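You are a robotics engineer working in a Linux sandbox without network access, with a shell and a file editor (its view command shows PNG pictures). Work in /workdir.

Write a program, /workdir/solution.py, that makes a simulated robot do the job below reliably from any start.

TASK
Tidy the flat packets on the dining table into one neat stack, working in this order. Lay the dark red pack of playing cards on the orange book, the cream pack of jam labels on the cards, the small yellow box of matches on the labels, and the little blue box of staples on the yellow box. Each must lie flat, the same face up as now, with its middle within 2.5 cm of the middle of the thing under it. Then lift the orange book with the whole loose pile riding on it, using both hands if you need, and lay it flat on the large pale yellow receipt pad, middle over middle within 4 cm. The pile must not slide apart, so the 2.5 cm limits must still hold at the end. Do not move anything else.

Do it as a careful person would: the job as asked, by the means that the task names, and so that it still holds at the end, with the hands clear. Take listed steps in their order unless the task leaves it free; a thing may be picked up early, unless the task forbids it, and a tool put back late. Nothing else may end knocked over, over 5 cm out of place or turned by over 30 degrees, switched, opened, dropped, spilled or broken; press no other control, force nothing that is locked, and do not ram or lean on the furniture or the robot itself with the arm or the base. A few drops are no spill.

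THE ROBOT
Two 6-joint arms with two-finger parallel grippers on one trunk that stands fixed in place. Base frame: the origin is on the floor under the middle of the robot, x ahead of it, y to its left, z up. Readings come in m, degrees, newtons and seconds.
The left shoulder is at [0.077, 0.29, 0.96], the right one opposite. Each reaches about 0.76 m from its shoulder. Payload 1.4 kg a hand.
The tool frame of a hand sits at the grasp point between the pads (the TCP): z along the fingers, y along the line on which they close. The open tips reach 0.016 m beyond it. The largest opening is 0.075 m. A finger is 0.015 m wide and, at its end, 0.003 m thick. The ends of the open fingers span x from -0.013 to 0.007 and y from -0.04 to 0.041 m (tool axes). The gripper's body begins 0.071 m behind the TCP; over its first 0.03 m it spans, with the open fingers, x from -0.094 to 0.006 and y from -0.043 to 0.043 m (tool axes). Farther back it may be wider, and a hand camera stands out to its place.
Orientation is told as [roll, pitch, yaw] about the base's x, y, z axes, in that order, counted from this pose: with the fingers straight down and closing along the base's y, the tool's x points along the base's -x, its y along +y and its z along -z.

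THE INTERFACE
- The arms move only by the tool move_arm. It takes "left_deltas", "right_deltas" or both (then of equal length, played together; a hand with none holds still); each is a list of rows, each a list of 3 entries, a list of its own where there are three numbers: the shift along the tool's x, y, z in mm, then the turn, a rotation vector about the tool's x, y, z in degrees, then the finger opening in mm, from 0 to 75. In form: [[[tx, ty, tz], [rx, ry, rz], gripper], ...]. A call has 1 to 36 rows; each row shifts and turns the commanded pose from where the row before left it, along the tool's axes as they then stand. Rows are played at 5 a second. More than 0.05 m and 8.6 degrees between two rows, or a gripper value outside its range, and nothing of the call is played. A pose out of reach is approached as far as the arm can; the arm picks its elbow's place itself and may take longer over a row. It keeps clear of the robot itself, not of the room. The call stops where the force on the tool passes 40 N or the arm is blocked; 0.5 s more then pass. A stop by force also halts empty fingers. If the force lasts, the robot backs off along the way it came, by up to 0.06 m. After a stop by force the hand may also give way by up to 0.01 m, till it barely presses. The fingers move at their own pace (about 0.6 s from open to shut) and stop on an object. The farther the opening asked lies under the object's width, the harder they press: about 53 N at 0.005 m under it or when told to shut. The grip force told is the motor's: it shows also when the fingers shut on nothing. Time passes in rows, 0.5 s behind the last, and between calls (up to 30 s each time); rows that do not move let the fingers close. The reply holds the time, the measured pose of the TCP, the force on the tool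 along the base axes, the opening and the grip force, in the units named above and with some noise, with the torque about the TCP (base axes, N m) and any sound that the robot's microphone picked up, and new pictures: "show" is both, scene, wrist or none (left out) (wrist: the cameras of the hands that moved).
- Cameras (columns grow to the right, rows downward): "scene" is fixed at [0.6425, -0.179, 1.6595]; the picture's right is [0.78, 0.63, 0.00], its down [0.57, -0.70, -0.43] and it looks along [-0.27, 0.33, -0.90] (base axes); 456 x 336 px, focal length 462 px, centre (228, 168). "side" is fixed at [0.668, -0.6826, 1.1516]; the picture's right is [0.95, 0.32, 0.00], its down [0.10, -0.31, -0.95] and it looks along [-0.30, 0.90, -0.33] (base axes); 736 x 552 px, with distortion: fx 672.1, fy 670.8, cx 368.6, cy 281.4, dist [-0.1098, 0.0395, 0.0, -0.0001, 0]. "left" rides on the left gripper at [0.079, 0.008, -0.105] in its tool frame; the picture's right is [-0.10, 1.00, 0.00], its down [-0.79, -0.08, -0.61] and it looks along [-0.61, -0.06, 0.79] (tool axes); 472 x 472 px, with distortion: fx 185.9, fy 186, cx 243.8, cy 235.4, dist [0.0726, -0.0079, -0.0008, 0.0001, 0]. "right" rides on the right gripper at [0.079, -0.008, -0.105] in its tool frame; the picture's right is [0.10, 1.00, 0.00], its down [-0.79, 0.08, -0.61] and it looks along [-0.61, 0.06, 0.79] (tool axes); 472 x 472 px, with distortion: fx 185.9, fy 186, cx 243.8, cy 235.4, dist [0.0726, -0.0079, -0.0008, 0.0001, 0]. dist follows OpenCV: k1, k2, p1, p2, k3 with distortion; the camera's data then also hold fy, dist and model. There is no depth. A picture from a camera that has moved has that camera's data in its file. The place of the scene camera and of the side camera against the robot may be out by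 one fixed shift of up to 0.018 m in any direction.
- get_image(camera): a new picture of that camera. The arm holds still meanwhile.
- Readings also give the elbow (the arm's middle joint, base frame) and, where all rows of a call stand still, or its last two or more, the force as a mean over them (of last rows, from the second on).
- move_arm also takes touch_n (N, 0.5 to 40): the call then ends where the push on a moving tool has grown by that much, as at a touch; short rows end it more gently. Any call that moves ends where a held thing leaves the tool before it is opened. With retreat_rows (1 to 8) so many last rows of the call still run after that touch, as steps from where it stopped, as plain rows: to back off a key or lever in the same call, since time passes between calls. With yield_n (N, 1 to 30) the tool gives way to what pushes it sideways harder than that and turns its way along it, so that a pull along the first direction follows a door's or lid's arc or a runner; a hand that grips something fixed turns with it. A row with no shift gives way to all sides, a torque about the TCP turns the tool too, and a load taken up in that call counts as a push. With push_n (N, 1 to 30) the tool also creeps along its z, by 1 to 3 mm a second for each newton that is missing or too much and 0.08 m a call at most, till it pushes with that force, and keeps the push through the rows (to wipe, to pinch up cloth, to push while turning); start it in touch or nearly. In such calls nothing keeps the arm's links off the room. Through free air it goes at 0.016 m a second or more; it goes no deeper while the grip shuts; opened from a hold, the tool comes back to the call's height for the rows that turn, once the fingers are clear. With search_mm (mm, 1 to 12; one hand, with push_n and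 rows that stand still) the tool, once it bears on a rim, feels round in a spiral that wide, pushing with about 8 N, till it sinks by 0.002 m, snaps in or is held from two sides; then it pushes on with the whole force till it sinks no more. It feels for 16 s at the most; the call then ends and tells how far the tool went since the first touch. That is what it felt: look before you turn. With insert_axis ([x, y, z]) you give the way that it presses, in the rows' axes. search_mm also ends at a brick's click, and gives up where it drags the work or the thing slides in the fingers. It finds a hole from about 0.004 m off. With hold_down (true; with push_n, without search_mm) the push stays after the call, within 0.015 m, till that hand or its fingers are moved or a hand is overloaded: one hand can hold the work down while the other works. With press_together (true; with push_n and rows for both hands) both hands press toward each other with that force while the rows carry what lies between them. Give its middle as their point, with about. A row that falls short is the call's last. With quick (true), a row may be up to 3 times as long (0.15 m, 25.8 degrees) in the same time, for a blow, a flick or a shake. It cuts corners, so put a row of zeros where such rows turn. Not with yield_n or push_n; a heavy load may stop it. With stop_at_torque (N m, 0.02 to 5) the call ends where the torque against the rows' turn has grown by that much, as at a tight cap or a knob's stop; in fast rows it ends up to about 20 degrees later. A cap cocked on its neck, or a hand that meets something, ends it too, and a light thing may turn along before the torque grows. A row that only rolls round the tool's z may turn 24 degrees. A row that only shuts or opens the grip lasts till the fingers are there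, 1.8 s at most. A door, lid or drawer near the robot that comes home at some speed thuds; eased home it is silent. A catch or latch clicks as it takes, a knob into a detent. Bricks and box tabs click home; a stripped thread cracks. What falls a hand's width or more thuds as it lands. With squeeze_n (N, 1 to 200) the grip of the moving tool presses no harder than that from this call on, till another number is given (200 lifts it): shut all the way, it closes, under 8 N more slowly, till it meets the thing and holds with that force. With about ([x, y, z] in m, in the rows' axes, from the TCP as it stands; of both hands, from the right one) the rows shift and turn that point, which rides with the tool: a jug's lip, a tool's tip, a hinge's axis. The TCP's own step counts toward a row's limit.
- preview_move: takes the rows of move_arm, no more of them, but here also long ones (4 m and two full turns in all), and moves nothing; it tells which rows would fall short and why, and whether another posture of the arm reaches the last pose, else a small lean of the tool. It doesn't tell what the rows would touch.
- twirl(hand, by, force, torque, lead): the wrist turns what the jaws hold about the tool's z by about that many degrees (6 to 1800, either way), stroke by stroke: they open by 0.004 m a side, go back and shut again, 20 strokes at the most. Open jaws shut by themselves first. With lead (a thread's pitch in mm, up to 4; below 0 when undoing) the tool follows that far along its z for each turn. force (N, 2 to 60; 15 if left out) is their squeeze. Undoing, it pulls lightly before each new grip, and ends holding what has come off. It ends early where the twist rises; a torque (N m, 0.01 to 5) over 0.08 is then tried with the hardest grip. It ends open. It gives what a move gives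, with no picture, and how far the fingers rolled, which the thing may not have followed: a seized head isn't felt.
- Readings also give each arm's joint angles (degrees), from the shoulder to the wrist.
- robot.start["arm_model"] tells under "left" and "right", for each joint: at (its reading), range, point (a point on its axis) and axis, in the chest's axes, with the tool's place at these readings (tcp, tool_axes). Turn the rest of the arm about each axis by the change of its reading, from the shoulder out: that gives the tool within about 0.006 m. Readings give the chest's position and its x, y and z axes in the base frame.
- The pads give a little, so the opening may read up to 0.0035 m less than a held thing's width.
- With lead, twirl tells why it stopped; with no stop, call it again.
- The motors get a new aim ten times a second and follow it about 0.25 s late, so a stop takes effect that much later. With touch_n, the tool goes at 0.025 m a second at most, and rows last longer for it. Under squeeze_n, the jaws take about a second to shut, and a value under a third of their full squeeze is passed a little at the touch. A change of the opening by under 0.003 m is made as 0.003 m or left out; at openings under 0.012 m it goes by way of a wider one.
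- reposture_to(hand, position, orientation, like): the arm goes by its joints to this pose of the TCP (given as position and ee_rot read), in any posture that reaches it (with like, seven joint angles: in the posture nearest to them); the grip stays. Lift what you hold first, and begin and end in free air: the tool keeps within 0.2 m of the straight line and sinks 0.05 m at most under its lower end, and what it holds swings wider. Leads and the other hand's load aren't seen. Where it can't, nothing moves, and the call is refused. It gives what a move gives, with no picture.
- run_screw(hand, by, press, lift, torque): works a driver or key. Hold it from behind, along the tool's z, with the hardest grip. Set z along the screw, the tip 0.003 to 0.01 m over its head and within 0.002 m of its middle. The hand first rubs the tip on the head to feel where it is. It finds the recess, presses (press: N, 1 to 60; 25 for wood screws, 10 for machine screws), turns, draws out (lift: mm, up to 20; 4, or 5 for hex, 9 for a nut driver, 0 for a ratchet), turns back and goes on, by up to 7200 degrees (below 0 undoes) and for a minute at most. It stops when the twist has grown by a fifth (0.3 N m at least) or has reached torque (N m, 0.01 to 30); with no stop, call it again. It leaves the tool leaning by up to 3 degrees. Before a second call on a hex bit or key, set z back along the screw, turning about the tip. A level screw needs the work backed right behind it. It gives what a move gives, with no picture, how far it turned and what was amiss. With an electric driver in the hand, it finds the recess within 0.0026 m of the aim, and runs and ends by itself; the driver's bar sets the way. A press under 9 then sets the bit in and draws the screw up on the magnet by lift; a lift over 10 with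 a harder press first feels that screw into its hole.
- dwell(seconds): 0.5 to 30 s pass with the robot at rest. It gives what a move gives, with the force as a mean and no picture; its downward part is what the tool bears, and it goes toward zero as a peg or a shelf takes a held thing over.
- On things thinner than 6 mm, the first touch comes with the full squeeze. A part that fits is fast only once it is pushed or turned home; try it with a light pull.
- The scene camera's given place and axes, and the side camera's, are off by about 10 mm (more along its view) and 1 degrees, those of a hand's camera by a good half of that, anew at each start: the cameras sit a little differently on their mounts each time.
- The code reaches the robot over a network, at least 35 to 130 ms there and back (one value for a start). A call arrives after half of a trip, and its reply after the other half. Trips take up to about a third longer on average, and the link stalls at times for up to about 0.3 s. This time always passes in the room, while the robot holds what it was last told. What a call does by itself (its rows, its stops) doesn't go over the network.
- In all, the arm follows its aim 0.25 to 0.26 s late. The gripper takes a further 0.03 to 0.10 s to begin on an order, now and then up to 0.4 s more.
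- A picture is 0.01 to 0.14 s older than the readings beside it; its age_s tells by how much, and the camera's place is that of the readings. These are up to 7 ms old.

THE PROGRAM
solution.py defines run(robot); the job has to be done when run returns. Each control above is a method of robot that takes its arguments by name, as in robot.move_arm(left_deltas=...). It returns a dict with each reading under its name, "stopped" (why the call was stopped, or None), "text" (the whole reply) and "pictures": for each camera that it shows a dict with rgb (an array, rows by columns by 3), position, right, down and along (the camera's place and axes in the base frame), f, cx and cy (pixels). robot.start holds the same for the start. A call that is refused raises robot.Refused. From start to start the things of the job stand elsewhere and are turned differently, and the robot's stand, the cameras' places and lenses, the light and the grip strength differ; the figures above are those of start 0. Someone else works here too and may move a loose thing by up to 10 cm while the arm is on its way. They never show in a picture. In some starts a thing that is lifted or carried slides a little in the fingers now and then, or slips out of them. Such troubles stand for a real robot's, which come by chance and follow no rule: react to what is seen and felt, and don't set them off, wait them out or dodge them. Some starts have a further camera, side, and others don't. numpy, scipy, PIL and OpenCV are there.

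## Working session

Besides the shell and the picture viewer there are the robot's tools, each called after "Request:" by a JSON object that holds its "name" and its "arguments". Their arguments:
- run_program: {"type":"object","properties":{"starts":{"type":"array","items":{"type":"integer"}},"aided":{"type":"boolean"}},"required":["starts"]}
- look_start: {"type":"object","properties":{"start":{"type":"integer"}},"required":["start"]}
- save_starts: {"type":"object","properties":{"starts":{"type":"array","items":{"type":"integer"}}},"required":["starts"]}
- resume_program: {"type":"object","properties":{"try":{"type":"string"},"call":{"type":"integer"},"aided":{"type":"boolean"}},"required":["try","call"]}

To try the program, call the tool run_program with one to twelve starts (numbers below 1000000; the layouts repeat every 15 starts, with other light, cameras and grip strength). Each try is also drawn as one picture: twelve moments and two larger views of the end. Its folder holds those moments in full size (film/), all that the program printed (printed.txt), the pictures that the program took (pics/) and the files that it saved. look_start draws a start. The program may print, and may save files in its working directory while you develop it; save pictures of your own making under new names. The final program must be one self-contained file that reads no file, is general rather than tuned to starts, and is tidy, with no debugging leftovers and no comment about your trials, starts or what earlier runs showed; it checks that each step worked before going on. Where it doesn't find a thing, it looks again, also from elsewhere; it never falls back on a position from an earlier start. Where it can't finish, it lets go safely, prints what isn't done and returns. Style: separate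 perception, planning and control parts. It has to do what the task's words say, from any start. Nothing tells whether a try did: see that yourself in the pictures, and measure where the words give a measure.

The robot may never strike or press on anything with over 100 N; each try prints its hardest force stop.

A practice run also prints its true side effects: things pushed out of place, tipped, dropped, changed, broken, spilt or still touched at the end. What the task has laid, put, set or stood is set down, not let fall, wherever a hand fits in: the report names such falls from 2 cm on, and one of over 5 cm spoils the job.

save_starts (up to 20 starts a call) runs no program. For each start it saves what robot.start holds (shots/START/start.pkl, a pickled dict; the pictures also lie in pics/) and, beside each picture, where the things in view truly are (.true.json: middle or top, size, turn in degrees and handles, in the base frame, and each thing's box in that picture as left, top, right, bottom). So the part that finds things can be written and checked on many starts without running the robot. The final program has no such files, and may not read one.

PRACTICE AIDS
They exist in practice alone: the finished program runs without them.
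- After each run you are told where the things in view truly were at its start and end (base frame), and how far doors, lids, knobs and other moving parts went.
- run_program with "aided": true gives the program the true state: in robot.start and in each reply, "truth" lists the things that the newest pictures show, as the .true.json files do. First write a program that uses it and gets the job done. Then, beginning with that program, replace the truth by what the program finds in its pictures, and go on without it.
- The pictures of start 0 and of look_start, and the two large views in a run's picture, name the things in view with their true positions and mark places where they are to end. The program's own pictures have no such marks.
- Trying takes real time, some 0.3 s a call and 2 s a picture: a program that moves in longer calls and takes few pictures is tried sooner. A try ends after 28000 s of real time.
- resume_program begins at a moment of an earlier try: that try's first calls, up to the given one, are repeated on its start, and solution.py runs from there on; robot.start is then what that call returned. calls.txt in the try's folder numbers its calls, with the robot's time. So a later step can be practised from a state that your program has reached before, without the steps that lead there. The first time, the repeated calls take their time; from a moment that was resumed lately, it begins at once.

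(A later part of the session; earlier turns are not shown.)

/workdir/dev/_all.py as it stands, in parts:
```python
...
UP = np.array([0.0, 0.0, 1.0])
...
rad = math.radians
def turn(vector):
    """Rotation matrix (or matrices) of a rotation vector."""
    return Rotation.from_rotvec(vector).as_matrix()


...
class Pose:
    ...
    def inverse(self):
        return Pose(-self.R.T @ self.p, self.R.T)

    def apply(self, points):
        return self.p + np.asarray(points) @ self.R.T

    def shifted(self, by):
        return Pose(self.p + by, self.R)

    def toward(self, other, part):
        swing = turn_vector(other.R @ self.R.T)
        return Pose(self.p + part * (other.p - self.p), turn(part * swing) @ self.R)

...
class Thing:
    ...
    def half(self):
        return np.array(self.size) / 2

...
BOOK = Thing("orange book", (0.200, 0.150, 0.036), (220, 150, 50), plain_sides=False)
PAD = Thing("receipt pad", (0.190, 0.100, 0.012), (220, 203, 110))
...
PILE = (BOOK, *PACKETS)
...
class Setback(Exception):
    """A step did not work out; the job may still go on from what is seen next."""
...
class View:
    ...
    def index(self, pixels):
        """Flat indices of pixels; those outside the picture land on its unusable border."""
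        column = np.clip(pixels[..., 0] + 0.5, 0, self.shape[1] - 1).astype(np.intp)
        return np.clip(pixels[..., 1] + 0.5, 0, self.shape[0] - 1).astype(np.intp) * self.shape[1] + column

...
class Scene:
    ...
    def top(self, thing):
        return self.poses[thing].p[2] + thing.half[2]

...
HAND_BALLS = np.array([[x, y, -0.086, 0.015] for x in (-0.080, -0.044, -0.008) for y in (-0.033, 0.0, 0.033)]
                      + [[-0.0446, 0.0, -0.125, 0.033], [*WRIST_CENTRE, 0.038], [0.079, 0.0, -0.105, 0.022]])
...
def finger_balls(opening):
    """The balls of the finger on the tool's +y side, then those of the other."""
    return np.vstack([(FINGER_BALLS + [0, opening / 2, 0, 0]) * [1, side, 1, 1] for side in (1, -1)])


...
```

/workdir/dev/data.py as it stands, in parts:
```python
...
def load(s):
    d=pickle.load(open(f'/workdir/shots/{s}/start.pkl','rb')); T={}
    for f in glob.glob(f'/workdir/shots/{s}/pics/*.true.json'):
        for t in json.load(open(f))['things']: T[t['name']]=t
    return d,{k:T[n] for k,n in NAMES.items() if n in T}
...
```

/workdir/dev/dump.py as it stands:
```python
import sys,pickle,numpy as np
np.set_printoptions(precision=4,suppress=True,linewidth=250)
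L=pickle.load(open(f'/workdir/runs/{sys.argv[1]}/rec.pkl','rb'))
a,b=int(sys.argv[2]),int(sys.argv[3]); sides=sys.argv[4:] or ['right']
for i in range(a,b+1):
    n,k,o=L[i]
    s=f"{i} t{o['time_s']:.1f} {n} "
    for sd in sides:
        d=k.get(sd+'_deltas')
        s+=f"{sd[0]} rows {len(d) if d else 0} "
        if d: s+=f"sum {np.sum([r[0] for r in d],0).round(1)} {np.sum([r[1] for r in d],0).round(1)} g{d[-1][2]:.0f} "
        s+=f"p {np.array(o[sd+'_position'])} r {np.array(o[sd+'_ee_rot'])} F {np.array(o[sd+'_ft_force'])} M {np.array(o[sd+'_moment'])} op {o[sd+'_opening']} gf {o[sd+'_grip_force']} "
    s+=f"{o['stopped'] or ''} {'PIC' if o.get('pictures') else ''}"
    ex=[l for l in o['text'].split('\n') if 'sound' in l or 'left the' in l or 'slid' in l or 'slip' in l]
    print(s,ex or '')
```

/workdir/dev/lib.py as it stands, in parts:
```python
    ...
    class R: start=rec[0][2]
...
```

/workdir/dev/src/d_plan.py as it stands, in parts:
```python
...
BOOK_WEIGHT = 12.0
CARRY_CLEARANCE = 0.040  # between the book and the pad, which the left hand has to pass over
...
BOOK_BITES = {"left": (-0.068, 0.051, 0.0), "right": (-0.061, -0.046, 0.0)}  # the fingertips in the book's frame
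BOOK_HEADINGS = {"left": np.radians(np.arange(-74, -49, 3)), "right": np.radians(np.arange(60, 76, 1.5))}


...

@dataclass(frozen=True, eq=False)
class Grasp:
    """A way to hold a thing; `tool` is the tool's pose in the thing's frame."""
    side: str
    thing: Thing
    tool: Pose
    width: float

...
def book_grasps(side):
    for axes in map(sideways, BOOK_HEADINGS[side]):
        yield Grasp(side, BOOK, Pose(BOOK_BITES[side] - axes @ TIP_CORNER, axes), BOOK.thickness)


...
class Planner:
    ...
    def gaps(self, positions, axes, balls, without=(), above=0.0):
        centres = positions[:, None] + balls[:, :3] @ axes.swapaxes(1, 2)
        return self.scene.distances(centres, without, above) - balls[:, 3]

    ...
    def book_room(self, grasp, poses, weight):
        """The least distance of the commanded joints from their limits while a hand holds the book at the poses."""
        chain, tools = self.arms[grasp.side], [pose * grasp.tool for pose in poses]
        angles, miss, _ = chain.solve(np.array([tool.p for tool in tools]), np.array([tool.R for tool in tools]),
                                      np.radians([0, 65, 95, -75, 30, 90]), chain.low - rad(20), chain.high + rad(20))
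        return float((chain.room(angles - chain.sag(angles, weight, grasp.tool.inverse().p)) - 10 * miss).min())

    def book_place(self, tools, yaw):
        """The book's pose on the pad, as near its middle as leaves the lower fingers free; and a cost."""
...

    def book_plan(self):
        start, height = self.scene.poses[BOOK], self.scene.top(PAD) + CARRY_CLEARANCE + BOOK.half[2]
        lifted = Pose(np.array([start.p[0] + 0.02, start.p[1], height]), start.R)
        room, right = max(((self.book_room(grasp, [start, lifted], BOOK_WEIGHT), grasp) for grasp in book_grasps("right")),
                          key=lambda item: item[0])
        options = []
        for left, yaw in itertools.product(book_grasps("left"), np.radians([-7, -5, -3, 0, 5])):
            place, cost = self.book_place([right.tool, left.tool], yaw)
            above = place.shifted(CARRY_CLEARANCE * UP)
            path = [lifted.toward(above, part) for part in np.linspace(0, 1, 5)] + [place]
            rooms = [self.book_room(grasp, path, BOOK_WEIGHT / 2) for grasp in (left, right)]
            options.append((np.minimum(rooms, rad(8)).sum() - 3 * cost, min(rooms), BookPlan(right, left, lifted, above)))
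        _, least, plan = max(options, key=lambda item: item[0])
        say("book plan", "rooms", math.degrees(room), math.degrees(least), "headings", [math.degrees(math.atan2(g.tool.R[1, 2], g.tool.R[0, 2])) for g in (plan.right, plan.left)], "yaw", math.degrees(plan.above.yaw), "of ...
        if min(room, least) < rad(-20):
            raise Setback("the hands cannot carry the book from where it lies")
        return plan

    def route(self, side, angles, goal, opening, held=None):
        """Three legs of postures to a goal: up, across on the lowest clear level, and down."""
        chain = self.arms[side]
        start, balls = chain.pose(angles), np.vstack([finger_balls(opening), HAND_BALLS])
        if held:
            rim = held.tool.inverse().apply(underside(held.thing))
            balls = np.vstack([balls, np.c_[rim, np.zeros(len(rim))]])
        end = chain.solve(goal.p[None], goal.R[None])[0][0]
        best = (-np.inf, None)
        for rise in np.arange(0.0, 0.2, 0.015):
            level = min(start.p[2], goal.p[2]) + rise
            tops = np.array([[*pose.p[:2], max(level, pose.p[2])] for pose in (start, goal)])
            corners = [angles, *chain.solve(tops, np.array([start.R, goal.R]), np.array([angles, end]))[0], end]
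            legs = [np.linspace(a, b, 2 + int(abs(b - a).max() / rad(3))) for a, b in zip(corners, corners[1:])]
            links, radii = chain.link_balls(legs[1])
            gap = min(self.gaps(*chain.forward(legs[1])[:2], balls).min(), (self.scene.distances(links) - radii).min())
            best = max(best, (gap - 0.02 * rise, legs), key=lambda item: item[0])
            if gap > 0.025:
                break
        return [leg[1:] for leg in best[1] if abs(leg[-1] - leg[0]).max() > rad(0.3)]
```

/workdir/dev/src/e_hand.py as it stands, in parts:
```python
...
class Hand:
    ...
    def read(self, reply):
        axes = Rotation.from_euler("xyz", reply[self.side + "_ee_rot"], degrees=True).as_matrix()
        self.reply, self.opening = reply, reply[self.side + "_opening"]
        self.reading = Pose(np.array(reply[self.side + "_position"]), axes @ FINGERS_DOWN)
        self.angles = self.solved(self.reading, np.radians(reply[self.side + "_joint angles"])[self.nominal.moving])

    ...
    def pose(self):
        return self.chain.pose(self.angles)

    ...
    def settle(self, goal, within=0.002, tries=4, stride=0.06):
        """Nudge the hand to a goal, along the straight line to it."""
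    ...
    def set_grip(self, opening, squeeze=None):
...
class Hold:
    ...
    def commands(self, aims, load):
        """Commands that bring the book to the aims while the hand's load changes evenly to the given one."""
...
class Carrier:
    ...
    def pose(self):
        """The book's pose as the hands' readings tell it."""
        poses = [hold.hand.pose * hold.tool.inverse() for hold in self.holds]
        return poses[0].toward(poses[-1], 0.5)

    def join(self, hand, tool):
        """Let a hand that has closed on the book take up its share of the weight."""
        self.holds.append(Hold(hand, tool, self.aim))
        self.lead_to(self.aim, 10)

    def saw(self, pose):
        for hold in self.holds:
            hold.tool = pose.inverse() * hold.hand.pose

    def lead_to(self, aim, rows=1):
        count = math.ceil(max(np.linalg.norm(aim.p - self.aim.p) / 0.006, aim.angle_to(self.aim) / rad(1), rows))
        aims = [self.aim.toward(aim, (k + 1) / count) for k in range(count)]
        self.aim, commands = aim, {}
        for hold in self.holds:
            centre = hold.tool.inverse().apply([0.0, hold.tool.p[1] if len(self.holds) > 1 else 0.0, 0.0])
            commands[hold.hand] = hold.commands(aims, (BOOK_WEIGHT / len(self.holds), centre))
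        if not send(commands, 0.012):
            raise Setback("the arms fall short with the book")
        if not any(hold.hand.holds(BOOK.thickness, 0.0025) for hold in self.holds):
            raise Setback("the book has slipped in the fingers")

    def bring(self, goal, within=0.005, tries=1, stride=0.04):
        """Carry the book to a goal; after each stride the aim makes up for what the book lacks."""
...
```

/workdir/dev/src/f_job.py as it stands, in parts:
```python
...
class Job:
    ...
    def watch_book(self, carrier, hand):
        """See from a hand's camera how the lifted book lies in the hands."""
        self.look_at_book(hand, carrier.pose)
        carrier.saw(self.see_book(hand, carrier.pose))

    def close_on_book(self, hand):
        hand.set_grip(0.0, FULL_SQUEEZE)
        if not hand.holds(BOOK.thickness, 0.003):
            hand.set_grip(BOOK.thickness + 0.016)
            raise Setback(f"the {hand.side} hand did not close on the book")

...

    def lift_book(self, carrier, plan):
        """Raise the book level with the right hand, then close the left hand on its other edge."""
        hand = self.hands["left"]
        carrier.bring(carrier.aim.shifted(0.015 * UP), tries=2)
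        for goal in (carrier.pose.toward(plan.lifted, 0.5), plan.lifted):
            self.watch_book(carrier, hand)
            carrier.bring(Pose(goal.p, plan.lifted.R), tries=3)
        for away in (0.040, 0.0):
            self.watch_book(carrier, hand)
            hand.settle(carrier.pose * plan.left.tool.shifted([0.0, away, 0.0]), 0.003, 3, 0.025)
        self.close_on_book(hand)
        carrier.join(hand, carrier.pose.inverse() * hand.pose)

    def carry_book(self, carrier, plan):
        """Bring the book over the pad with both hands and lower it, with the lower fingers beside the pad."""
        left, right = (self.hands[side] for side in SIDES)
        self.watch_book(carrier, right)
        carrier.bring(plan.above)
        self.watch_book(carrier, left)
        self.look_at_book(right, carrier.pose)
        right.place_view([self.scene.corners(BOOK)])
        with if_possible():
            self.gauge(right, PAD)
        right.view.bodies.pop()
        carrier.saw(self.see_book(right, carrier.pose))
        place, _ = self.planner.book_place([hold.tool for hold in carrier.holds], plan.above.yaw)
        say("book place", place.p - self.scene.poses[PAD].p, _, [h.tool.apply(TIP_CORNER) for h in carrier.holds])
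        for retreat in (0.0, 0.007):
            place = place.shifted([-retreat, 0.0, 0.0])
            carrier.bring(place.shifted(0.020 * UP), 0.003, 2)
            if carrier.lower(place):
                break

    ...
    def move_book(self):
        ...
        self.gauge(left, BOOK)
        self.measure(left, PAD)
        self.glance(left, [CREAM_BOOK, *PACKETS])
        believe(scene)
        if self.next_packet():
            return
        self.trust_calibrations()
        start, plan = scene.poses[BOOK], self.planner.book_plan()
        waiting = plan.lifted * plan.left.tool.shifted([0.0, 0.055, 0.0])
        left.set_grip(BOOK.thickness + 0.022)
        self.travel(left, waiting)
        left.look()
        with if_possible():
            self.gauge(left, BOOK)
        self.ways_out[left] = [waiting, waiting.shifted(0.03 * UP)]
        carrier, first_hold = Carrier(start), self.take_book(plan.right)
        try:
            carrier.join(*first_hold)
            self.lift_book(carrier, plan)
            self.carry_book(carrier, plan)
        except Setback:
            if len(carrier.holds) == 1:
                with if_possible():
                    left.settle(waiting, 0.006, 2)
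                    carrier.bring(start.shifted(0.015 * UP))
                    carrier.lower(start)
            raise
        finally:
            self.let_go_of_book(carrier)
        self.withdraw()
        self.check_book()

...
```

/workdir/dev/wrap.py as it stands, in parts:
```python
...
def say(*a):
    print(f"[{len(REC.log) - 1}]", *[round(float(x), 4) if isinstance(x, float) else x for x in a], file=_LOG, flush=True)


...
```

```bash
cd /workdir/dev && export OMP_NUM_THREADS=1 && timeout 500 python3 k8.py; python3 - <<'E'
import json
t=json.load(open('/workdir/start0/pics/000_scene.true.json')) if __import__('os').path.exists('/workdir/start0/pics/000_scene.true.json') else None
print(t)
E
ls ../shots | head -50
```

```text
layout 0 [ 0.57  -0.04   0.808]
  (9, 3, 0, 0) z 0.826 R [(70, 2), (75, 3), (80, 3)]
        L [(-35, 6, -4, 'f', 13, 'h', 21), (-45, 9, 0, 'f', 11, 'h', 17), (-55, 14, 6, 'f', -6, 'h', 1), (-65, 19, 12, 'f', -24, 'h', -22)]
  (9, 3, -0.015, 0) z 0.826 R [(70, -1), (75, 0), (80, -1)]
        L [(-35, 3, -7, 'f', 14, 'h', 24), (-45, 6, -3, 'f', 11, 'h', 17), (-55, 11, 3, 'f', 8, 'h', 13), (-65, 16, 9, 'f', -9, 'h', -7)]
  (9, 3, -0.015, -0.02) z 0.825 R [(70, -1), (75, 0), (80, -2)]
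        L [(-35, 5, -6, 'f', 10, 'h', 23), (-45, 7, -2, 'f', 8, 'h', 16), (-55, 12, 3, 'f', 6, 'h', 12), (-65, 17, 9, 'f', -5, 'h', -6)]
  (8, 5, -0.015, 0) z 0.826 R [(70, -8), (75, -8), (80, -11)]
        L [(-35, 4, -6, 'f', 16, 'h', 28), (-45, 8, -1, 'f', 15, 'h', 22), (-55, 13, 5, 'f', 9, 'h', 16), (-65, 20, 13, 'f', -10, 'h', -7)]
  (10, 0, -0.015, 0) z 0.825 R [(70, 10), (75, 9), (80, 4)]
        L [(-35, 1, -9, 'f', 6, 'h', 17), (-45, 3, -6, 'f', 3, 'h', 8), (-55, 7, -2, 'f', -1, 'h', 4), (-65, 11, 4, 'f', -8, 'h', -7)]
  (7, 7, -0.015, 0) z 0.825 R [(70, -15), (75, -16), (80, -19)]
        L [(-35, 5, -5, 'f', 18, 'h', 32), (-45, 10, 0, 'f', 17, 'h', 27), (-55, 16, 7, 'f', 8, 'h', 15), (-65, 23, 16, 'f', -10, 'h', -7)]
  (9, 3, -0.03, 0) z 0.826 R [(70, -4), (75, -3), (80, -4)]
        L [(-35, 0, -10, 'f', 17, 'h', 32), (-45, 3, -6, 'f', 11, 'h', 18), (-55, 8, 0, 'f', 8, 'h', 13), (-65, 13, 6, 'f', 4, 'h', 8)]
  (9, 3, 0, -0.04) z 0.824 R [(70, 3), (75, 3), (80, -1)]
        L [(-35, 9, -1, 'f', 7, 'h', 18), (-45, 11, 2, 'f', 4, 'h', 14), (-55, 15, 7, 'f', 2, 'h', 2), (-65, 20, 13, 'f', -1, 'h', -14)]
   lifted [(-35, -9), (-45, -5), (-55, 1), (-65, 7)] R [(70, 12), (75, 10), (80, 5)]
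   lifted p4 [(-35, -4), (-45, 0), (-55, 5), (-65, 11)] R [(70, 15), (75, 10), (80, 5)]
   mid [(-35, -8), (-45, -1), (-55, 5), (-65, 12)] R [(70, 14), (75, 18), (80, 21)]
   place [(-35, -6), (-45, 2), (-55, 8), (-65, -2)] R [(70, 19), (75, 23), (80, 27)]
layout 1 [ 0.57  -0.09   0.808]
  (9, 3, 0, 0) z 0.826 R [(70, 3), (75, 3), (80, -2)]
        L [(-35, 10, 0, 'f', 13, 'h', 21), (-45, 12, 3, 'f', 11, 'h', 17), (-55, 16, 7, 'f', -6, 'h', 1), (-65, 21, 13, 'f', -24, 'h', -22)]
  (9, 3, -0.015, 0) z 0.826 R [(70, 0), (75, 0), (80, -5)]
        L [(-35, 8, -3, 'f', 14, 'h', 24), (-45, 10, 0, 'f', 11, 'h', 17), (-55, 13, 5, 'f', 8, 'h', 13), (-65, 18, 10, 'f', -9, 'h', -7)]
  (9, 3, -0.015, -0.02) z 0.825 R [(70, 1), (75, 0), (80, -11)]
        L [(-35, 10, -1, 'f', 10, 'h', 23), (-45, 11, 1, 'f', 8, 'h', 16), (-55, 15, 6, 'f', 6, 'h', 12), (-65, 19, 11, 'f', -5, 'h', -6)]
  (8, 5, -0.015, 0) z 0.826 R [(70, -9), (75, -12), (80, -21)]
        L [(-35, 9, -2, 'f', 16, 'h', 28), (-45, 11, 2, 'f', 15, 'h', 22), (-55, 16, 7, 'f', 9, 'h', 16), (-65, 21, 13, 'f', -10, 'h', -7)]
  (10, 0, -0.015, 0) z 0.825 R [(70, 7), (75, 2), (80, -3)]
        L [(-35, 5, -5, 'f', 6, 'h', 17), (-45, 7, -3, 'f', 3, 'h', 8), (-55, 9, 0, 'f', -1, 'h', 4), (-65, 13, 5, 'f', -8, 'h', -7)]
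  (7, 7, -0.015, 0) z 0.825 R [(70, -18), (75, -22), (80, -23)]
        L [(-35, 10, -1, 'f', 18, 'h', 32), (-45, 13, 3, 'f', 17, 'h', 27), (-55, 18, 9, 'f', 8, 'h', 15), (-65, 24, 16, 'f', -10, 'h', -7)]
  (9, 3, -0.03, 0) z 0.826 R [(70, -3), (75, -3), (80, -9)]
        L [(-35, 5, -5, 'f', 17, 'h', 32), (-45, 7, -3, 'f', 11, 'h', 18), (-55, 11, 2, 'f', 8, 'h', 13), (-65, 15, 7, 'f', 4, 'h', 8)]
  (9, 3, 0, -0.04) z 0.824 R [(70, 3), (75, -1), (80, -20)]
        L [(-35, 14, 4, 'f', 7, 'h', 18), (-45, 16, 6, 'f', 4, 'h', 14), (-55, 19, 10, 'f', 2, 'h', 2), (-65, 23, 15, 'f', -1, 'h', -14)]
   lifted [(-35, -5), (-45, -2), (-55, 3), (-65, 10)] R [(70, 9), (75, 4), (80, -1)]
   lifted p4 [(-35, 0), (-45, 2), (-55, 7), (-65, 12)] R [(70, 8), (75, 3), (80, -2)]
   mid [(-35, -7), (-45, -1), (-55, 5), (-65, 12)] R [(70, 13), (75, 16), (80, 15)]
   place [(-35, -8), (-45, -1), (-55, 7), (-65, 4)] R [(70, 14), (75, 18), (80, 23)]
layout 8 [ 0.57  -0.14   0.808]
  (9, 3, 0, 0) z 0.826 R [(70, 2), (75, -2), (80, -22)]
        L [(-35, 16, 5, 'f', 13, 'h', 21), (-45, 17, 7, 'f', 11, 'h', 17), (-55, 20, 11, 'f', -6, 'h', 1), (-65, 24, 16, 'f', -24, 'h', -22)]
  (9, 3, -0.015, 0) z 0.826 R [(70, 2), (75, -2), (80, -22)]
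        L [(-35, 13, 3, 'f', 14, 'h', 24), (-45, 14, 4, 'f', 11, 'h', 17), (-55, 17, 8, 'f', 8, 'h', 13), (-65, 21, 13, 'f', -9, 'h', -7)]
  (9, 3, -0.015, -0.02) z 0.825 R [(70, -1), (75, -6), (80, -15)]
        L [(-35, 16, 5, 'f', 10, 'h', 23), (-45, 16, 6, 'f', 8, 'h', 16), (-55, 19, 9, 'f', 6, 'h', 12), (-65, 23, 14, 'f', -5, 'h', -6)]
  (8, 5, -0.015, 0) z 0.826 R [(70, -12), (75, -23), (80, -22)]
        L [(-35, 14, 4, 'f', 16, 'h', 28), (-45, 16, 6, 'f', 15, 'h', 22), (-55, 19, 10, 'f', 9, 'h', 16), (-65, 24, 16, 'f', -10, 'h', -7)]
  (10, 0, -0.015, 0) z 0.825 R [(70, 0), (75, -6), (80, -13)]
        L [(-35, 11, 0, 'f', 6, 'h', 17), (-45, 11, 1, 'f', 3, 'h', 8), (-55, 13, 4, 'f', -1, 'h', 4), (-65, 16, 8, 'f', -8, 'h', -7)]
  (7, 7, -0.015, 0) z 0.825 R [(70, -23), (75, -23), (80, -22)]
        L [(-35, 15, 5, 'f', 18, 'h', 32), (-45, 18, 7, 'f', 17, 'h', 27), (-55, 21, 12, 'f', 8, 'h', 15), (-65, 27, 19, 'f', -10, 'h', -7)]
  (9, 3, -0.03, 0) z 0.826 R [(70, 0), (75, -5), (80, -22)]
        L [(-35, 11, 0, 'f', 17, 'h', 32), (-45, 12, 2, 'f', 11, 'h', 18), (-55, 15, 5, 'f', 8, 'h', 13), (-65, 18, 10, 'f', 4, 'h', 8)]
  (9, 3, 0, -0.04) z 0.824 R [(70, -3), (75, -22), (80, -15)]
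        L [(-35, 20, 9, 'f', 7, 'h', 18), (-45, 21, 11, 'f', 4, 'h', 14), (-55, 23, 14, 'f', 2, 'h', 2), (-65, 25, 19, 'f', -1, 'h', -14)]
   lifted [(-35, -1), (-45, 2), (-55, 7), (-65, 13)] R [(70, 3), (75, -2), (80, -7)]
   lifted p4 [(-35, 4), (-45, 6), (-55, 10), (-65, 15)] R [(70, 2), (75, -3), (80, -10)]
   mid [(-35, -5), (-45, 0), (-55, 6), (-65, 13)] R [(70, 12), (75, 15), (80, 9)]
   place [(-35, -9), (-45, -2), (-55, 5), (-65, 10)] R [(70, 11), (75, 15), (80, 19)]
None
0
1
10
11
12
13
14
15
16
17
18
19
2
20
21
22
23
24
25
26
27
28
29
3
30
31
32
33
34
35
36
37
38
39
4
40
41
42
43
44
45
46
47
48
49
5
50
51
52
53
```

View /workdir/start0/pics/000_side.png

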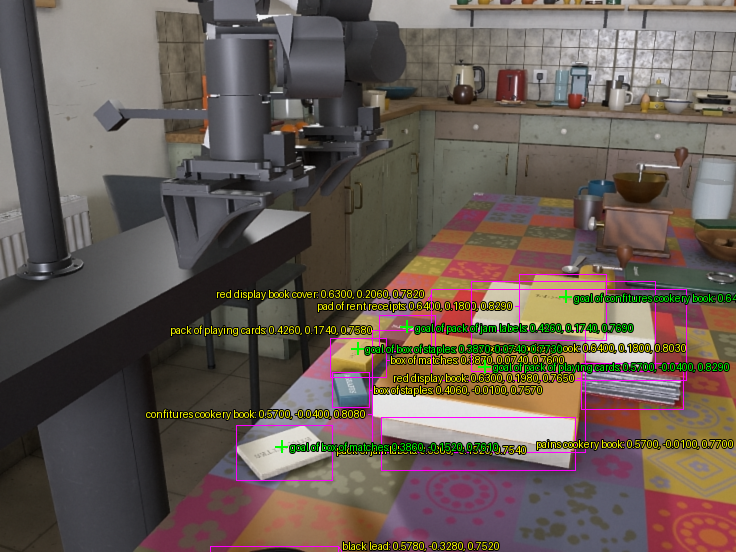

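```bash
cd /workdir/dev && export OMP_NUM_THREADS=1 && python3 dump.py 013_start5 205 224 right; cat ../runs/015_start5/printed.txt | head -40; ls ../runs/013_start5 ../runs/013_start5/film
```

```text
205 t335.1 move_arm r rows 1 sum [ 0.  -1.6  4.1] [ 0. -0. -0.] g52 p [ 0.513  -0.1076  0.8067] r [ 86.6   1.6 -15.5] F [-3.8 -0.3  3.4] M [0.01 0.   0.  ] op 0.0524 gf 0.1   
206 t335.9 move_arm r rows 1 sum [ 0.3 -2.3  2.6] [ 0. -0. -0.] g52 p [ 0.5147 -0.1046  0.8081] r [ 86.7   1.2 -15.6] F [-3.3 -0.1  2.7] M [-0.03 -0.02  0.02] op 0.0524 gf 0.0   
207 t336.6 move_arm r rows 1 sum [ 1.  -3.8  2.6] [ 0. -0. -0.] g52 p [ 0.5165 -0.1023  0.8066] r [ 86.8   1.  -15.6] F [-3.3 -1.3  4. ] M [-0.01  0.01  0.05] op 0.0524 gf 0.1   
208 t337.4 move_arm r rows 1 sum [ 2.  -2.5  2.5] [0.1 0.  0.1] g52 p [ 0.5151 -0.0983  0.8027] r [ 86.8   1.1 -15.5] F [-1.4 -1.   4. ] M [-0.03  0.03  0.03] op 0.0524 gf 0.1   
209 t338.2 move_arm r rows 1 sum [-0.1  0.6  2.4] [ 0.1 -0.   0. ] g52 p [ 0.5154 -0.098   0.803 ] r [ 86.8   1.1 -15.5] F [-3.  -1.5  3.3] M [-0.05  0.01  0.02] op 0.0524 gf 0.0   
210 t338.9 move_arm r rows 1 sum [0.  0.3 2.5] [ 0.1 -0.   0. ] g52 p [ 0.5155 -0.0978  0.803 ] r [ 86.8   1.1 -15.6] F [-3.8 -2.4  3.2] M [-0.07 -0.01  0.05] op 0.0524 gf 0.5   
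211 t339.7 move_arm r rows 1 sum [ 0.1 -0.9 -4.9] [-0.1  0.  -0.1] g52 p [ 0.5155 -0.0986  0.803 ] r [ 86.8   1.1 -15.5] F [-1.5  0.1  1.7] M [-0.02  0.03  0.01] op 0.0524 gf 0.1   
212 t341.2 move_arm r rows 1 sum [0. 0. 0.] [0. 0. 0.] g0 p [ 0.5155 -0.0984  0.8043] r [ 86.9   1.  -15.4] F [-2.  -1.1  2.3] M [ 0.59 -0.05  0.06] op 0.0363 gf 57.1   
213 t341.9 move_arm r rows 1 sum [0. 0. 0.] [0. 0. 0.] g0 p [ 0.5155 -0.0984  0.8043] r [ 86.9   1.  -15.4] F [-1.9 -1.   1.9] M [ 0.6  -0.04  0.01] op 0.0363 gf 57.5   
214 t344.5 move_arm r rows 10 sum [-23.6  59.2   5.2] [ -5.5   0.4 -16. ] g0 p [ 0.519  -0.0989  0.811 ] r [ 87.7  -0.5 -15.5] F [-0.4  0.9 -9.6] M [-0.38  0.74  0.01] op 0.036 gf 56.3   
215 t345.4 move_arm r rows 2 sum [5.6 7.  2.2] [-0.5  0.2  1.4] g0 p [ 0.5167 -0.0951  0.813 ] r [ 87.9  -0.4 -15.6] F [  6.4   0.6 -17.4] M [-0.55  0.46  0.04] op 0.036 gf 56.9   
216 t346.4 move_arm r rows 2 sum [ 3.1  3.8 -1. ] [-0.2  0.3  1.4] g0 p [ 0.5123 -0.0955  0.816 ] r [ 87.9   0.8 -15.5] F [  5.9   0.3 -16.3] M [-0.62  0.47 -0.01] op 0.036 gf 57.0   
217 t347.1 move_arm r rows 0 p [ 0.5122 -0.0954  0.8157] r [ 87.9   0.9 -15.5] F [  3.7  -0.1 -13.6] M [-0.61  0.56  0.03] op 0.036 gf 57.2  PIC 
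218 t348.7 move_arm r rows 4 sum [-8.1 22.1  1.1] [-0.5 -1.   0.1] g0 p [ 0.5195 -0.095   0.8603] r [ 90.2  -4.  -14.8] F [ 1.5 -1.2 -3.1] M [-0.99  0.41 -0.07] op 0.0434 gf 56.5   
219 t349.5 move_arm r rows 0 p [ 0.519  -0.0954  0.8577] r [ 89.9  -3.2 -14.7] F [-0.2 -0.1  0.2] M [-0.64  0.36  0.02] op 0.0397 gf 57.4   
220 t350.9 move_arm r rows 4 sum [  7.3 -18.5  -3. ] [ 0.2 -0.8  1.9] g0 p [ 0.5137 -0.0958  0.8425] r [ 89.9  -0.9 -15.5] F [-3.6 -0.5 -0.8] M [-0.6   0.46  0.07] op 0.0394 gf 57.3   
221 t353.4 move_arm r rows 10 sum [  9.  -27.3  -3.5] [3.3 0.1 8.9] g0 p [ 0.5115 -0.0959  0.8319] r [ 88.8   0.8 -15.4] F [-1.8 -0.8  0. ] M [-0.01 -0.04  0.03] op 0.0378 gf 57.1   
222 t354.8 move_arm r rows 4 sum [  2.1 -10.6  -0.6] [1.1 0.1 1.7] g0 p [ 0.5107 -0.0965  0.8279] r [ 88.4   0.9 -15.4] F [-1.3  0.  -0.2] M [-0.01 -0.09 -0.04] op 0.0372 gf 57.2   
223 t355.7 move_arm r rows 2 sum [ 0.6 -4.  -0.7] [0.4 0.  0.1] g0 p [ 0.51   -0.0965  0.8241] r [ 88.    0.5 -15.4] F [-0.7 -1.1  0.3] M [ 0.07 -0.14 -0.06] op 0.0369 gf 57.1   
224 t356.7 move_arm r rows 2 sum [ 0.6 -3.8 -0.1] [ 0.4 -0.  -0.4] g0 p [ 0.5095 -0.0962  0.8218] r [ 87.7   0.2 -15.3] F [ 1.3  0.1 -0.2] M [ 0.16 -0.12  0.03] op 0.0366 gf 57.3   
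still 348.1 [0.5121, -0.0954, 0.8154] [87.9, 0.9, -15.5] 0.036 56.9 [3.1, 0.1, -13.7] [([0.564, -0.035, 0.815], 89), ([0.562, -0.033, 0.841], 2)]
still 348.9 [0.5121, -0.0954, 0.8155] [87.9, 0.9, -15.5] 0.036 57.1 [3.5, 0.3, -14.9] [([0.564, -0.035, 0.815], 89), ([0.562, -0.033, 0.841], 2)]
still 349.6 [0.5121, -0.0954, 0.8155] [87.9, 0.9, -15.5] 0.036 56.9 [3.1, -0.9, -14.2] [([0.564, -0.035, 0.815], 89), ([0.562, -0.033, 0.841], 2)]
still 350.4 [0.5121, -0.0953, 0.8156] [87.9, 0.9, -15.5] 0.036 56.6 [4.3, 0.2, -13.5] [([0.564, -0.035, 0.815], 89), ([0.562, -0.033, 0.841], 2)]
up 351.1 [0.512, -0.0952, 0.8189] [88.0, 1.5, -15.5] 0.036 56.9 [-1.2, -0.3, -8.2] [([0.564, -0.035, 0.818], 89), ([0.562, -0.033, 0.844], 2)]
up 351.9 [0.5125, -0.0951, 0.8202] [88.1, 1.3, -15.5] 0.036 56.4 [1.5, 0.2, -13.0] [([0.564, -0.035, 0.819], 89), ([0.562, -0.033, 0.845], 2)]
up 352.6 [0.5133, -0.0948, 0.8242] [88.2, 0.9, -15.5] 0.036 56.7 [5.1, 0.8, -16.5] [([0.565, -0.035, 0.823], 89), ([0.563, -0.033, 0.849], 2)]
up 353.4 [0.5145, -0.095, 0.8276] [88.4, 0.5, -15.5] 0.036 57.3 [4.3, -0.3, -14.0] [([0.567, -0.035, 0.827], 90), ([0.564, -0.033, 0.853], 2)]
up 354.1 [0.5147, -0.0952, 0.8293] [88.4, 1.2, -15.6] 0.036 57.2 [4.7, 0.0, -14.4] [([0.566, -0.035, 0.829], 89), ([0.564, -0.033, 0.855], 2)]
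up 354.9 [0.5165, -0.0948, 0.8491] [90.2, -4.1, -14.8] 0.0434 42.4 [-1.9, -0.7, -4.8] [([0.568, -0.029, 0.832], 90), ([0.56, 0.019, 0.843], 19)]
up 355.6 [0.5163, -0.0948, 0.8453] [89.3, -1.3, -14.7] 0.0387 56.4 [1.7, -0.1, -3.3] [([0.568, -0.024, 0.835], 89), ([0.562, 0.037, 0.85], 11)]
up 356.4 [0.5153, -0.095, 0.8436] [89.1, -0.5, -15.0] 0.0387 56.6 [3.2, 0.9, -5.2] [([0.567, -0.024, 0.832], 88), ([0.562, 0.037, 0.848], 11)]
up 357.1 [0.5157, -0.0951, 0.844] [89.1, -0.1, -15.2] 0.0387 56.4 [4.9, 1.0, -8.3] [([0.568, -0.024, 0.832], 88), ([0.563, 0.037, 0.847], 11)]
up 357.9 [0.5159, -0.0951, 0.8448] [89.1, -0.1, -15.2] 0.0387 56.8 [4.1, -0.3, -7.3] [([0.568, -0.024, 0.833], 88), ([0.563, 0.037, 0.848], 11)]
up 358.6 [0.5171, -0.0964, 0.8488] [89.2, -0.3, -15.4] 0.0387 57.0 [6.8, 0.3, -10.6] [([0.569, -0.024, 0.837], 88), ([0.564, 0.037, 0.852], 10)]
up 359.4 [0.517, -0.0956, 0.8509] [89.2, 0.2, -15.4] 0.0387 57.1 [0.1, 0.4, -4.5] [([0.569, -0.024, 0.839], 88), ([0.564, 0.037, 0.855], 10)]
up 360.1 [0.5169, -0.0959, 0.8522] [89.2, 0.1, -15.4] 0.0387 57.5 [4.5, -1.0, -13.6] [([0.569, -0.024, 0.84], 88), ([0.564, 0.037, 0.856], 10)]
up 360.9 [0.518, -0.096, 0.8535] [89.1, 1.0, -15.7] 0.0387 57.1 [0.1, -0.1, -9.0] [([0.57, -0.024, 0.841], 87), ([0.565, 0.037, 0.857], 10)]
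up 361.6 [0.519, -0.0954, 0.8589] [89.3, 0.4, -15.6] 0.0387 56.6 [3.1, 0.0, -12.9] [([0.571, -0.024, 0.847], 88), ([0.567, 0.037, 0.863], 10)]
up 362.4 [0.5199, -0.0955, 0.8614] [89.4, 0.7, -15.8] 0.0387 57.4 [3.5, 0.0, -10.6] [([0.572, -0.024, 0.849], 87), ([0.568, 0.037, 0.865], 10)]
../runs/013_start5:
calls.txt
film
film.png
log.txt
pics
printed.txt
rec.pkl
solution.py

../runs/013_start5/film:
00_0s.png
01_73s.png
02_98s.png
03_152s.png
04_218s.png
05_270s.png
06_387s.png
07_491s.png
08_743s.png
09_1158s.png
10_1296s.png
11_1506s.png
```

```bash
cd /workdir/dev && export OMP_NUM_THREADS=1 && cp -r src old/src_013 && grep -n "" ../runs/013_start5/log.txt | sed -n '/book plan/,+30p' | cut -c1-260 | head -50; grep -B8 "book plan" ../runs/013_start5/log.txt | cut -c1-300 | head -12; python3 dump.py 013_start5 180 200 left | cut -c1-200
```

```text
81:[184] book plan rooms 2.2267 7.9043 headings [75.0, -53.0] yaw -7.0 offset [-0.022 -0.006  0.064]
82:[190]   sight l book q 1.60 seen 0.61 [ 0.572 -0.037  0.804] yaw 0 tilt 0.0 err [ 2.5  3.3 -3.8] truetilt 90
83:[190]   gauge [-2.662 -0.977  3.822]
84:[196]   sight r book q 1.61 seen 0.61 [ 0.567 -0.043  0.806] yaw -1 tilt 0.0 err [-3.  -3.2 -1.7] truetilt 90
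85:[196]   gauge [2.816 5.521 1.686]
86:[198]   sight r book q 1.35 seen 0.76 [ 0.57  -0.028  0.808] yaw 3 tilt 0.0 err [ 0.1 12.   0.5] truetilt 90
87:[198]   gauge [-0.341 -9.685 -0.467]
88:[215]    carry [ 0.575 -0.038  0.819] [-1.012 -1.825 -0.869] aim [ 0.563 -0.033  0.814] [0.779 1.148 0.561] [(0.036, [4.0, 70.0, 97.0, -71.0, 20.0, 84.0])]
89:[216]    carry [ 0.57  -0.038  0.821] [-0.703 -0.67  -0.731] aim [ 0.558 -0.033  0.818] [1.394 2.259 1.117] [(0.036, [4.0, 69.0, 99.0, -71.0, 20.0, 85.0])]
90:[217]   watch l book q 1.45 seen 0.83 [ 0.571 -0.035  0.813] yaw 2 tilt 2.0 err [ 7.2 -0.3 -1.8] truetilt 89
91:[217]   watch [ 1.323  3.174 -8.015] [-1.765 -0.906  2.224] believed [-0.703 -0.67  -0.731]
92:[228]   bite right 0.0247 0.0055
93:[235]   watch r book q 1.38 seen 0.96 [ 0.55  -0.07   0.811] yaw 8 tilt 2.2 err [10.2 -4.9 -0.5] truetilt 90
94:[235]   watch [-17.878 -33.996  -6.296] [-2.147 -0.284  8.004] believed [-2.311 -1.275  2.48 ]
95:[235]   bite right 0.0096 0.0098
96:[243]   watch r book q 0.81 seen 1.00 [ 0.545 -0.063  0.816] yaw 8 tilt 4.1 err [20.7 39.9  6.3] truetilt 90
97:[243]   watch [-5.522  6.81   5.822] [-3.547 -2.099  8.228] believed [-2.147 -0.284  8.004]
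98:[243]   bite right -0.0281 0.0074
99:[243] Setback: the book has slipped in the fingers.
100:[269] merits book 1.60 pad 1.96 cream 1.60 binder 1.72 lower 1.73 laptop 2.07 staples 0.46 matches 1.12 labels 1.60 cards 1.60
101:[288] merits book 1.60 pad 2.01 cream 1.67 binder 1.82 lower 1.74 laptop 2.02 staples 0.77 matches 1.09 labels 1.42 cards 1.00
102:[288] scene book [ 0.55  -0.07   0.811] 8 [13 58]; pad [0.645 0.193 0.829] 87 [1 1]; cream [0.633 0.183 0.803] -0 [-7  2]; binder [0.637 0.212 0.766] -0 ; lower [ 0.572 -0.015  0.77 ] -0 [ 2 -5]; laptop [ 0.623 -0.453  0.765] -3 ; labels [ 0.275 -0.424  0.
103:[288] Setback: cannot find the pack of playing cards, the box of matches, the box of staples.
104:[307] merits book 1.09 pad 1.96 cream 1.60 binder 1.66 lower 1.60 laptop 2.05 cards 0.87 matches 0.95 staples 0.56 labels 1.87
105:[327] merits book 1.17 pad 2.00 cream 1.60 binder 1.79 lower 2.00 laptop 2.06 cards 0.93 matches 1.46 staples 0.78 labels 1.87
106:[327] scene book [ 0.525 -0.122  0.811] 7 [-12   6]; pad [0.645 0.193 0.829] 87 [1 1]; cream [0.631 0.182 0.803] -2 [-9  1]; binder [0.637 0.211 0.766] -0 ; lower [ 0.572 -0.014  0.77 ] -0 [ 2 -4]; laptop [ 0.623 -0.451  0.765] -3 ; labels [ 0.272 -0.422  
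107:[327] Setback: cannot find the pack of playing cards, the box of staples.
108:[346] merits book 1.09 pad 1.98 cream 1.60 binder 1.83 lower 1.60 laptop 2.05 cards 0.89 staples 0.55 matches 1.09 labels 1.83
109:[366] merits book 1.04 pad 2.01 cream 1.60 binder 1.81 lower 1.60 laptop 2.04 cards 1.00 staples 0.78 matches 1.11 labels 1.83
110:[366] scene pad [0.646 0.193 0.829] 87 [2 1]; cream [0.631 0.182 0.803] -2 [-9  1]; binder [0.637 0.21  0.766] -0 ; lower [ 0.572 -0.014  0.77 ] -0 [ 2 -4]; laptop [ 0.624 -0.453  0.765] -3 ; labels [ 0.274 -0.422  0.754] -174 [-270 -502]; matches [ 0.497 
111:[366] Setback: cannot find the orange book, the pack of playing cards, the box of staples.
[179]   sight r staples q 2.26 seen 1.00 [ 0.564 -0.033  0.877] yaw -9 tilt 0.0 err [2.4 2.1 0.1] truetilt 0
[184]   sight l book q 1.88 seen 0.93 [ 0.568 -0.033  0.81 ] yaw 0 tilt 0.0 err [-2.3  6.8  2.3] truetilt 90
[184]   gauge [ 2.051 -4.574 -2.318]
[184]   sight l pad q 2.12 seen 1.00 [0.642 0.179 0.829] yaw 90 tilt 0.0 err [ 1.5 -0.6 -0.5] truetilt 0
[184]   glance l cream q 1.81 seen 0.63 [0.641 0.179 0.804] yaw 0 tilt 0.0 err [ 1.  -1.3  0.9] truetilt 90
[184]   glance l matches q 1.80 seen 0.65 [ 0.556 -0.036  0.857] yaw -14 tilt 0.0 err [-3.3  0.5 -2.7] truetilt 0
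[184]   glance l staples q 1.91 seen 1.00 [ 0.568 -0.038  0.872] yaw -9 tilt 0.0 err [ 6.2 -2.5 -4.6] truetilt 0
[184] scene book [ 0.57  -0.038  0.808] 0 [0 2]; pad [0.642 0.179 0.829] 90 [ 2 -1]; cream [0.641 0.179 0.803] 0 [ 1 -1]; binder [0.639 0.205 0.766] -0 ; lower [ 0.574 -0.009  0.77 ] -0 [4 1]; laptop [ 0.625 -0.452  0.765] -3 ; cards [ 0.568 -0.038  0.834] 166 [1 1]; labels [ 0.562 -0.035  0.846] 16
[184] book plan rooms 2.2267 7.9043 headings [75.0, -53.0] yaw -7.0 offset [-0.022 -0.006  0.064]
180 t289.6 move_arm l rows 0 p [0.2737 0.4553 0.9775] r [ 0.2 -5.7 17.8] F [0.4 0.3 0. ] M [-0.02 -0.01  0.02] op 0.0707 gf 0.0   
181 t290.4 move_arm l rows 1 sum [0. 0. 0.] [0. 0. 0.] g75 p [0.2728 0.4548 0.9775] r [ 0.  -5.6 17.9] F [-1.  -1.3 -1.2] M [0.07 0.02 0.03] op 0.0747 gf 0.2   
182 t291.1 move_arm l rows 1 sum [0. 0. 0.] [0. 0. 0.] g75 p [0.2728 0.4549 0.9775] r [ 0.  -5.6 17.9] F [-0.1 -1.3 -1.3] M [0.06 0.01 0.04] op 0.0747 gf 0.0   
183 t296.2 move_arm l rows 22 sum [-163.9 -385.6  -48.3] [  1.  -27.7  18.2] g75 p [0.4558 0.0958 1.0239] r [  4.7 -31.   -4.5] F [-5.1  4.2 -4. ] M [-0.06  0.01 -0.07] op 0.0747 gf 0.2   
184 t297.0 move_arm l rows 1 sum [0. 0. 0.] [0. 0. 0.] g75 p [0.4558 0.0956 1.0239] r [  4.7 -31.   -4.5] F [-4.4  2.5 -2.4] M [-0.01  0.05 -0.04] op 0.0747 gf 0.0  PIC 
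185 t300.3 move_arm l rows 1 sum [0. 0. 0.] [0. 0. 0.] g58 p [0.457  0.0952 1.0246] r [  4.9 -31.4  -4.5] F [-3.4  2.4 -1.8] M [ 0.02  0.01 -0.02] op 0.0583 gf 0.1   
186 t301.1 move_arm l rows 1 sum [0. 0. 0.] [0. 0. 0.] g58 p [0.4571 0.0952 1.0246] r [  4.9 -31.4  -4.5] F [-4.1  1.3 -2.7] M [-0.01  0.03 -0.01] op 0.0583 gf 0.1   
187 t308.9 move_arm l rows 36 sum [-40.3 -15.4 153.9] [ 57.   -2.6 -56.6] g58 p [0.5805 0.0523 0.9033] r [-76.   -6.9  43.2] F [ 0.8 -1.4  2.1] M [0.09 0.07 0.06] op 0.0583 gf 0.0   
188 t311.2 move_arm l rows 9 sum [ 13.7  11.3 -46.5] [10.9  6.2 -6.2] g58 p [0.5402 0.0812 0.8977] r [-86.7   0.1  38.1] F [-0.2 -0.3  3.3] M [0.09 0.08 0.05] op 0.0583 gf 0.0   
189 t311.9 move_arm l rows 1 sum [-0.2 14.9  0.9] [-0.  0.  0.] g58 p [0.5374 0.0825 0.878 ] r [-86.    0.8  38.1] F [-4.6  0.   4. ] M [0.01 0.07 0.04] op 0.0583 gf 0.1   
190 t312.7 move_arm l rows 1 sum [0. 0. 0.] [0. 0. 0.] g58 p [0.5374 0.0825 0.8781] r [-86.    0.8  38.1] F [-3.1 -0.2  2.7] M [0.04 0.03 0.05] op 0.0583 gf 0.1  PIC 
191 t313.8 move_arm l rows 0 p [0.5374 0.0825 0.8781] r [-86.    0.8  38.1] F [-3.   0.4  2.2] M [0.05 0.05 0.03] op 0.0583 gf 0.1   
192 t314.5 move_arm l rows 0 p [0.5375 0.0825 0.8782] r [-86.    0.8  38.1] F [-3.3  0.   2.3] M [0.07 0.03 0.04] op 0.0583 gf 0.1   
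193 t322.3 move_arm l rows 0 p [0.5378 0.0827 0.8783] r [-86.1   0.7  38.1] F [-2.6 -0.3  2.2] M [0.06 0.04 0.04] op 0.0583 gf 0.0   
194 t324.5 move_arm l rows 0 p [0.5379 0.0827 0.8784] r [-86.1   0.7  38.1] F [-3.1  0.8  2.5] M [0.02 0.08 0.08] op 0.0583 gf 0.1   
195 t325.2 move_arm l rows 0 p [0.5379 0.0827 0.8784] r [-86.1   0.7  38.1] F [-1.9 -0.3  1.5] M [0.05 0.04 0.  ] op 0.0583 gf 0.1   
196 t326.0 move_arm l rows 0 p [0.5381 0.0826 0.8786] r [-86.1   0.7  38.1] F [-3.4 -0.2  2.7] M [ 0.07 -0.01  0.04] op 0.0583 gf 0.0  PIC 
197 t328.4 move_arm l rows 0 p [0.5382 0.0826 0.8787] r [-86.1   0.7  38.1] F [-1.9  0.8  1.3] M [0.05 0.03 0.06] op 0.0583 gf 0.0   
198 t329.2 move_arm l rows 0 p [0.5382 0.0826 0.8787] r [-86.1   0.7  38.1] F [-1.6 -0.1  1.7] M [0.01 0.07 0.01] op 0.0583 gf 0.1  PIC 
199 t330.6 move_arm l rows 0 p [0.5382 0.0827 0.8787] r [-86.1   0.7  38.1] F [-1.5  0.2  2. ] M [0.04 0.04 0.06] op 0.0583 gf 0.0   
200 t331.3 move_arm l rows 0 p [0.5382 0.0826 0.8787] r [-86.1   0.7  38.1] F [-2.3  0.4  2.9] M [0.04 0.01 0.05] op 0.0583 gf 0.0   
```

```bash
cd /workdir/dev && export OMP_NUM_THREADS=1 && python3 - <<'E'
import re
p='src/d_plan.py'; s=open(p).read()
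s=s.replace('''BOOK_HEADINGS = {"left": np.radians(np.arange(-74, -49, 3)), "right": np.radians(np.arange(60, 76, 1.5))}
''','''BOOK_HEADINGS = {"left": np.radians(np.arange(-62, -43, 3)), "right": np.radians(np.arange(60, 76, 1.5))}
TIPPING = np.radians([2.5, 9.5, 0.0])  # raises the book's near left corner for a finger, too little for the pile to slide
PULLS = (0.0, 0.006, 0.012, 0.018, 0.024)
''')
s=s.replace('''@dataclass
class BookPlan:
    """The right hand lifts the book by its overhang, the left one joins in, and both carry it to its place."""
    right: Grasp
    left: Grasp
    lifted: Pose
''','''def tipped_up(book, pull):
    """The book turned up about its far edge, which stays on the lower book and is drawn nearer by `pull`."""
    pivot, axes = np.array([BOOK.half[0], BOOK_BITES["right"][1], -BOOK.half[2]]), book.R @ turn(TIPPING)
    return Pose(book.apply(pivot - [pull, 0.0, 0.0]) - axes @ pivot, axes)


@dataclass
class BookPlan:
    """The right hand tips the book up by its overhang, the left one joins in, and both lift and carry it."""
    right: Grasp
    left: Grasp
    tipped: Pose
    lifted: Pose
''')
a=s.index('    def book_plan(self):'); b=s.index('    def route(self')
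s=s[:a]+'''    def join_cost(self, left, right, book):
        """What it costs in clearance and in the joints' room to hold the tipped book with both hands."""
        hand, balls = book * left.tool, np.vstack([finger_balls(BOOK.thickness + 0.014), HAND_BALLS])
        gap = self.gaps(hand.p[None], hand.R[None], balls, PILE).min()
        rooms = [self.book_room(grasp, [book], BOOK_WEIGHT / 2) for grasp in (left, right)]
        return 20 * max(0.0, 0.015 - gap) - 0.5 * np.minimum(rooms, rad(8)).sum()

    def book_plan(self):
        start, height = self.scene.poses[BOOK], self.scene.top(PAD) + CARRY_CLEARANCE + BOOK.half[2]
        lifted, tips = Pose(np.array([start.p[0] + 0.02, start.p[1], height]), start.R), [tipped_up(start, p) for p in PULLS]
        right = max(book_grasps("right"), key=lambda grasp: self.book_room(grasp, [start, tips[2], lifted], BOOK_WEIGHT / 2))
        options = []
        for left in book_grasps("left"):
            join_cost, tipped = min(((self.join_cost(left, right, tip), tip) for tip in tips), key=lambda item: item[0])
            for yaw in np.radians([-7, -5, -3, 0, 5]):
                place, cost = self.book_place([right.tool, left.tool], yaw)
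                above = place.shifted(CARRY_CLEARANCE * UP)
                path = [lifted.toward(above, part) for part in np.linspace(0, 1, 5)] + [place]
                rooms = [self.book_room(grasp, path, BOOK_WEIGHT / 2) for grasp in (left, right)]
                options.append((np.minimum(rooms, rad(8)).sum() - 3 * cost - join_cost, min(rooms),
                                BookPlan(right, left, tipped, lifted, above)))
        _, least, plan = max(options, key=lambda item: item[0])
        say("book plan", "rooms", math.degrees(least), [round(math.degrees(self.book_room(g, [plan.tipped], 6))) for g in (plan.right, plan.left)], "pull", plan.tipped.p - start.p, "headings", [round(math.degrees(math.atan2(g.tool.R[1, 2], g.tool.R[0, 2]))) for g in (plan.right, plan.left)], "yaw", math.degrees(plan.above.yaw), "offset", plan.above.p - self.scene.poses[PAD].p)
        if least < rad(-20):
            raise Setback("the hands cannot carry the book from where it lies")
        return plan

'''+s[b:]
open(p,'w').write(s)

p='src/e_hand.py'; s=open(p).read()
s=s.replace('''        for hold in self.holds:
            centre = hold.tool.inverse().apply([0.0, hold.tool.p[1] if len(self.holds) > 1 else 0.0, 0.0])
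            commands[hold.hand] = hold.commands(aims, (BOOK_WEIGHT / len(self.holds), centre))
''','''        for hold in self.holds:
            commands[hold.hand] = hold.commands(aims, self.load(hold))
''')
s=s.replace('''    def lead_to(self, aim, rows=1):''','''    def load(self, hold):
        """The weight on a hand and where it hangs (tool axes). With one hand, the far edge bears a part."""
        x, y, _ = hold.tool.p
        share, centre = (0.5, [0.0, y, 0.0]) if len(self.holds) > 1 else (BOOK.half[0] / (BOOK.half[0] - x), [x, 0.02, 0.0])
        return share * BOOK_WEIGHT, hold.tool.inverse().apply(centre)

    def lead_to(self, aim, rows=1):''')
open(p,'w').write(s)

p='src/f_job.py'; s=open(p).read()
a=s.index('    def lift_book(self'); b=s.index('    def carry_book(self')
s=s[:a]+'''    def lift_book(self, carrier, plan):
        """Tip the book up with the right hand, close the left hand on its other edge, and raise it level with both."""
        hand = self.hands["left"]
        carrier.bring(carrier.aim.toward(plan.tipped, 0.6))
        self.watch_book(carrier, hand)
        carrier.bring(plan.tipped, 0.003, 3)
        for away in (0.040, 0.0):
            self.watch_book(carrier, hand)
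            goal = carrier.pose * plan.left.tool
            hand.settle(goal.shifted(-away * goal.R[:, 2]), 0.003, 3, 0.020)
        self.close_on_book(hand)
        carrier.join(hand, carrier.pose.inverse() * hand.pose)
        carrier.bring(Pose(carrier.pose.p + 0.02 * UP, plan.lifted.R))
        carrier.bring(plan.lifted)

'''+s[b:]
s=s.replace('''        waiting = plan.lifted * plan.left.tool.shifted([0.0, 0.055, 0.0])
        left.set_grip(BOOK.thickness + 0.022)
''','''        waiting = plan.tipped * plan.left.tool.shifted(-0.065 * plan.left.tool.R[:, 2])
        left.set_grip(BOOK.thickness + 0.018)
''')
s=s.replace('''                    carrier.bring(start.shifted(0.015 * UP))
''','''                    carrier.bring(start.toward(plan.tipped, 0.2))
''')
open(p,'w').write(s)
E
cat k6.py; timeout 300 python3 k6.py
```

```text
from lib import *
for s in (0,1,8):
    d,_=load(s); P=layout(s); P['cons']=lying(P['cons'].p,0); sc=Scene(); sc.poses={KINDS[k]:p for k,p in P.items()}
    t=time.time(); Planner(sc,{side:Chain(d,side) for side in SIDES}).book_plan(); print(time.time()-t)
book plan rooms 1.557 [2, 3] pull [-0.013 -0.001  0.018] headings [75, -56] yaw -7.0 offset [-0.022 -0.006  0.064]
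0.7955873012542725
book plan rooms 3.89 [3, 4] pull [-0.013 -0.001  0.018] headings [75, -56] yaw -7.0 offset [-0.022 -0.006  0.064]
0.8283262252807617
book plan rooms 3.645 [2, 8] pull [-0.019 -0.001  0.018] headings [69, -59] yaw -5.0 offset [-0.02  -0.004  0.064]
0.7587356567382812
```

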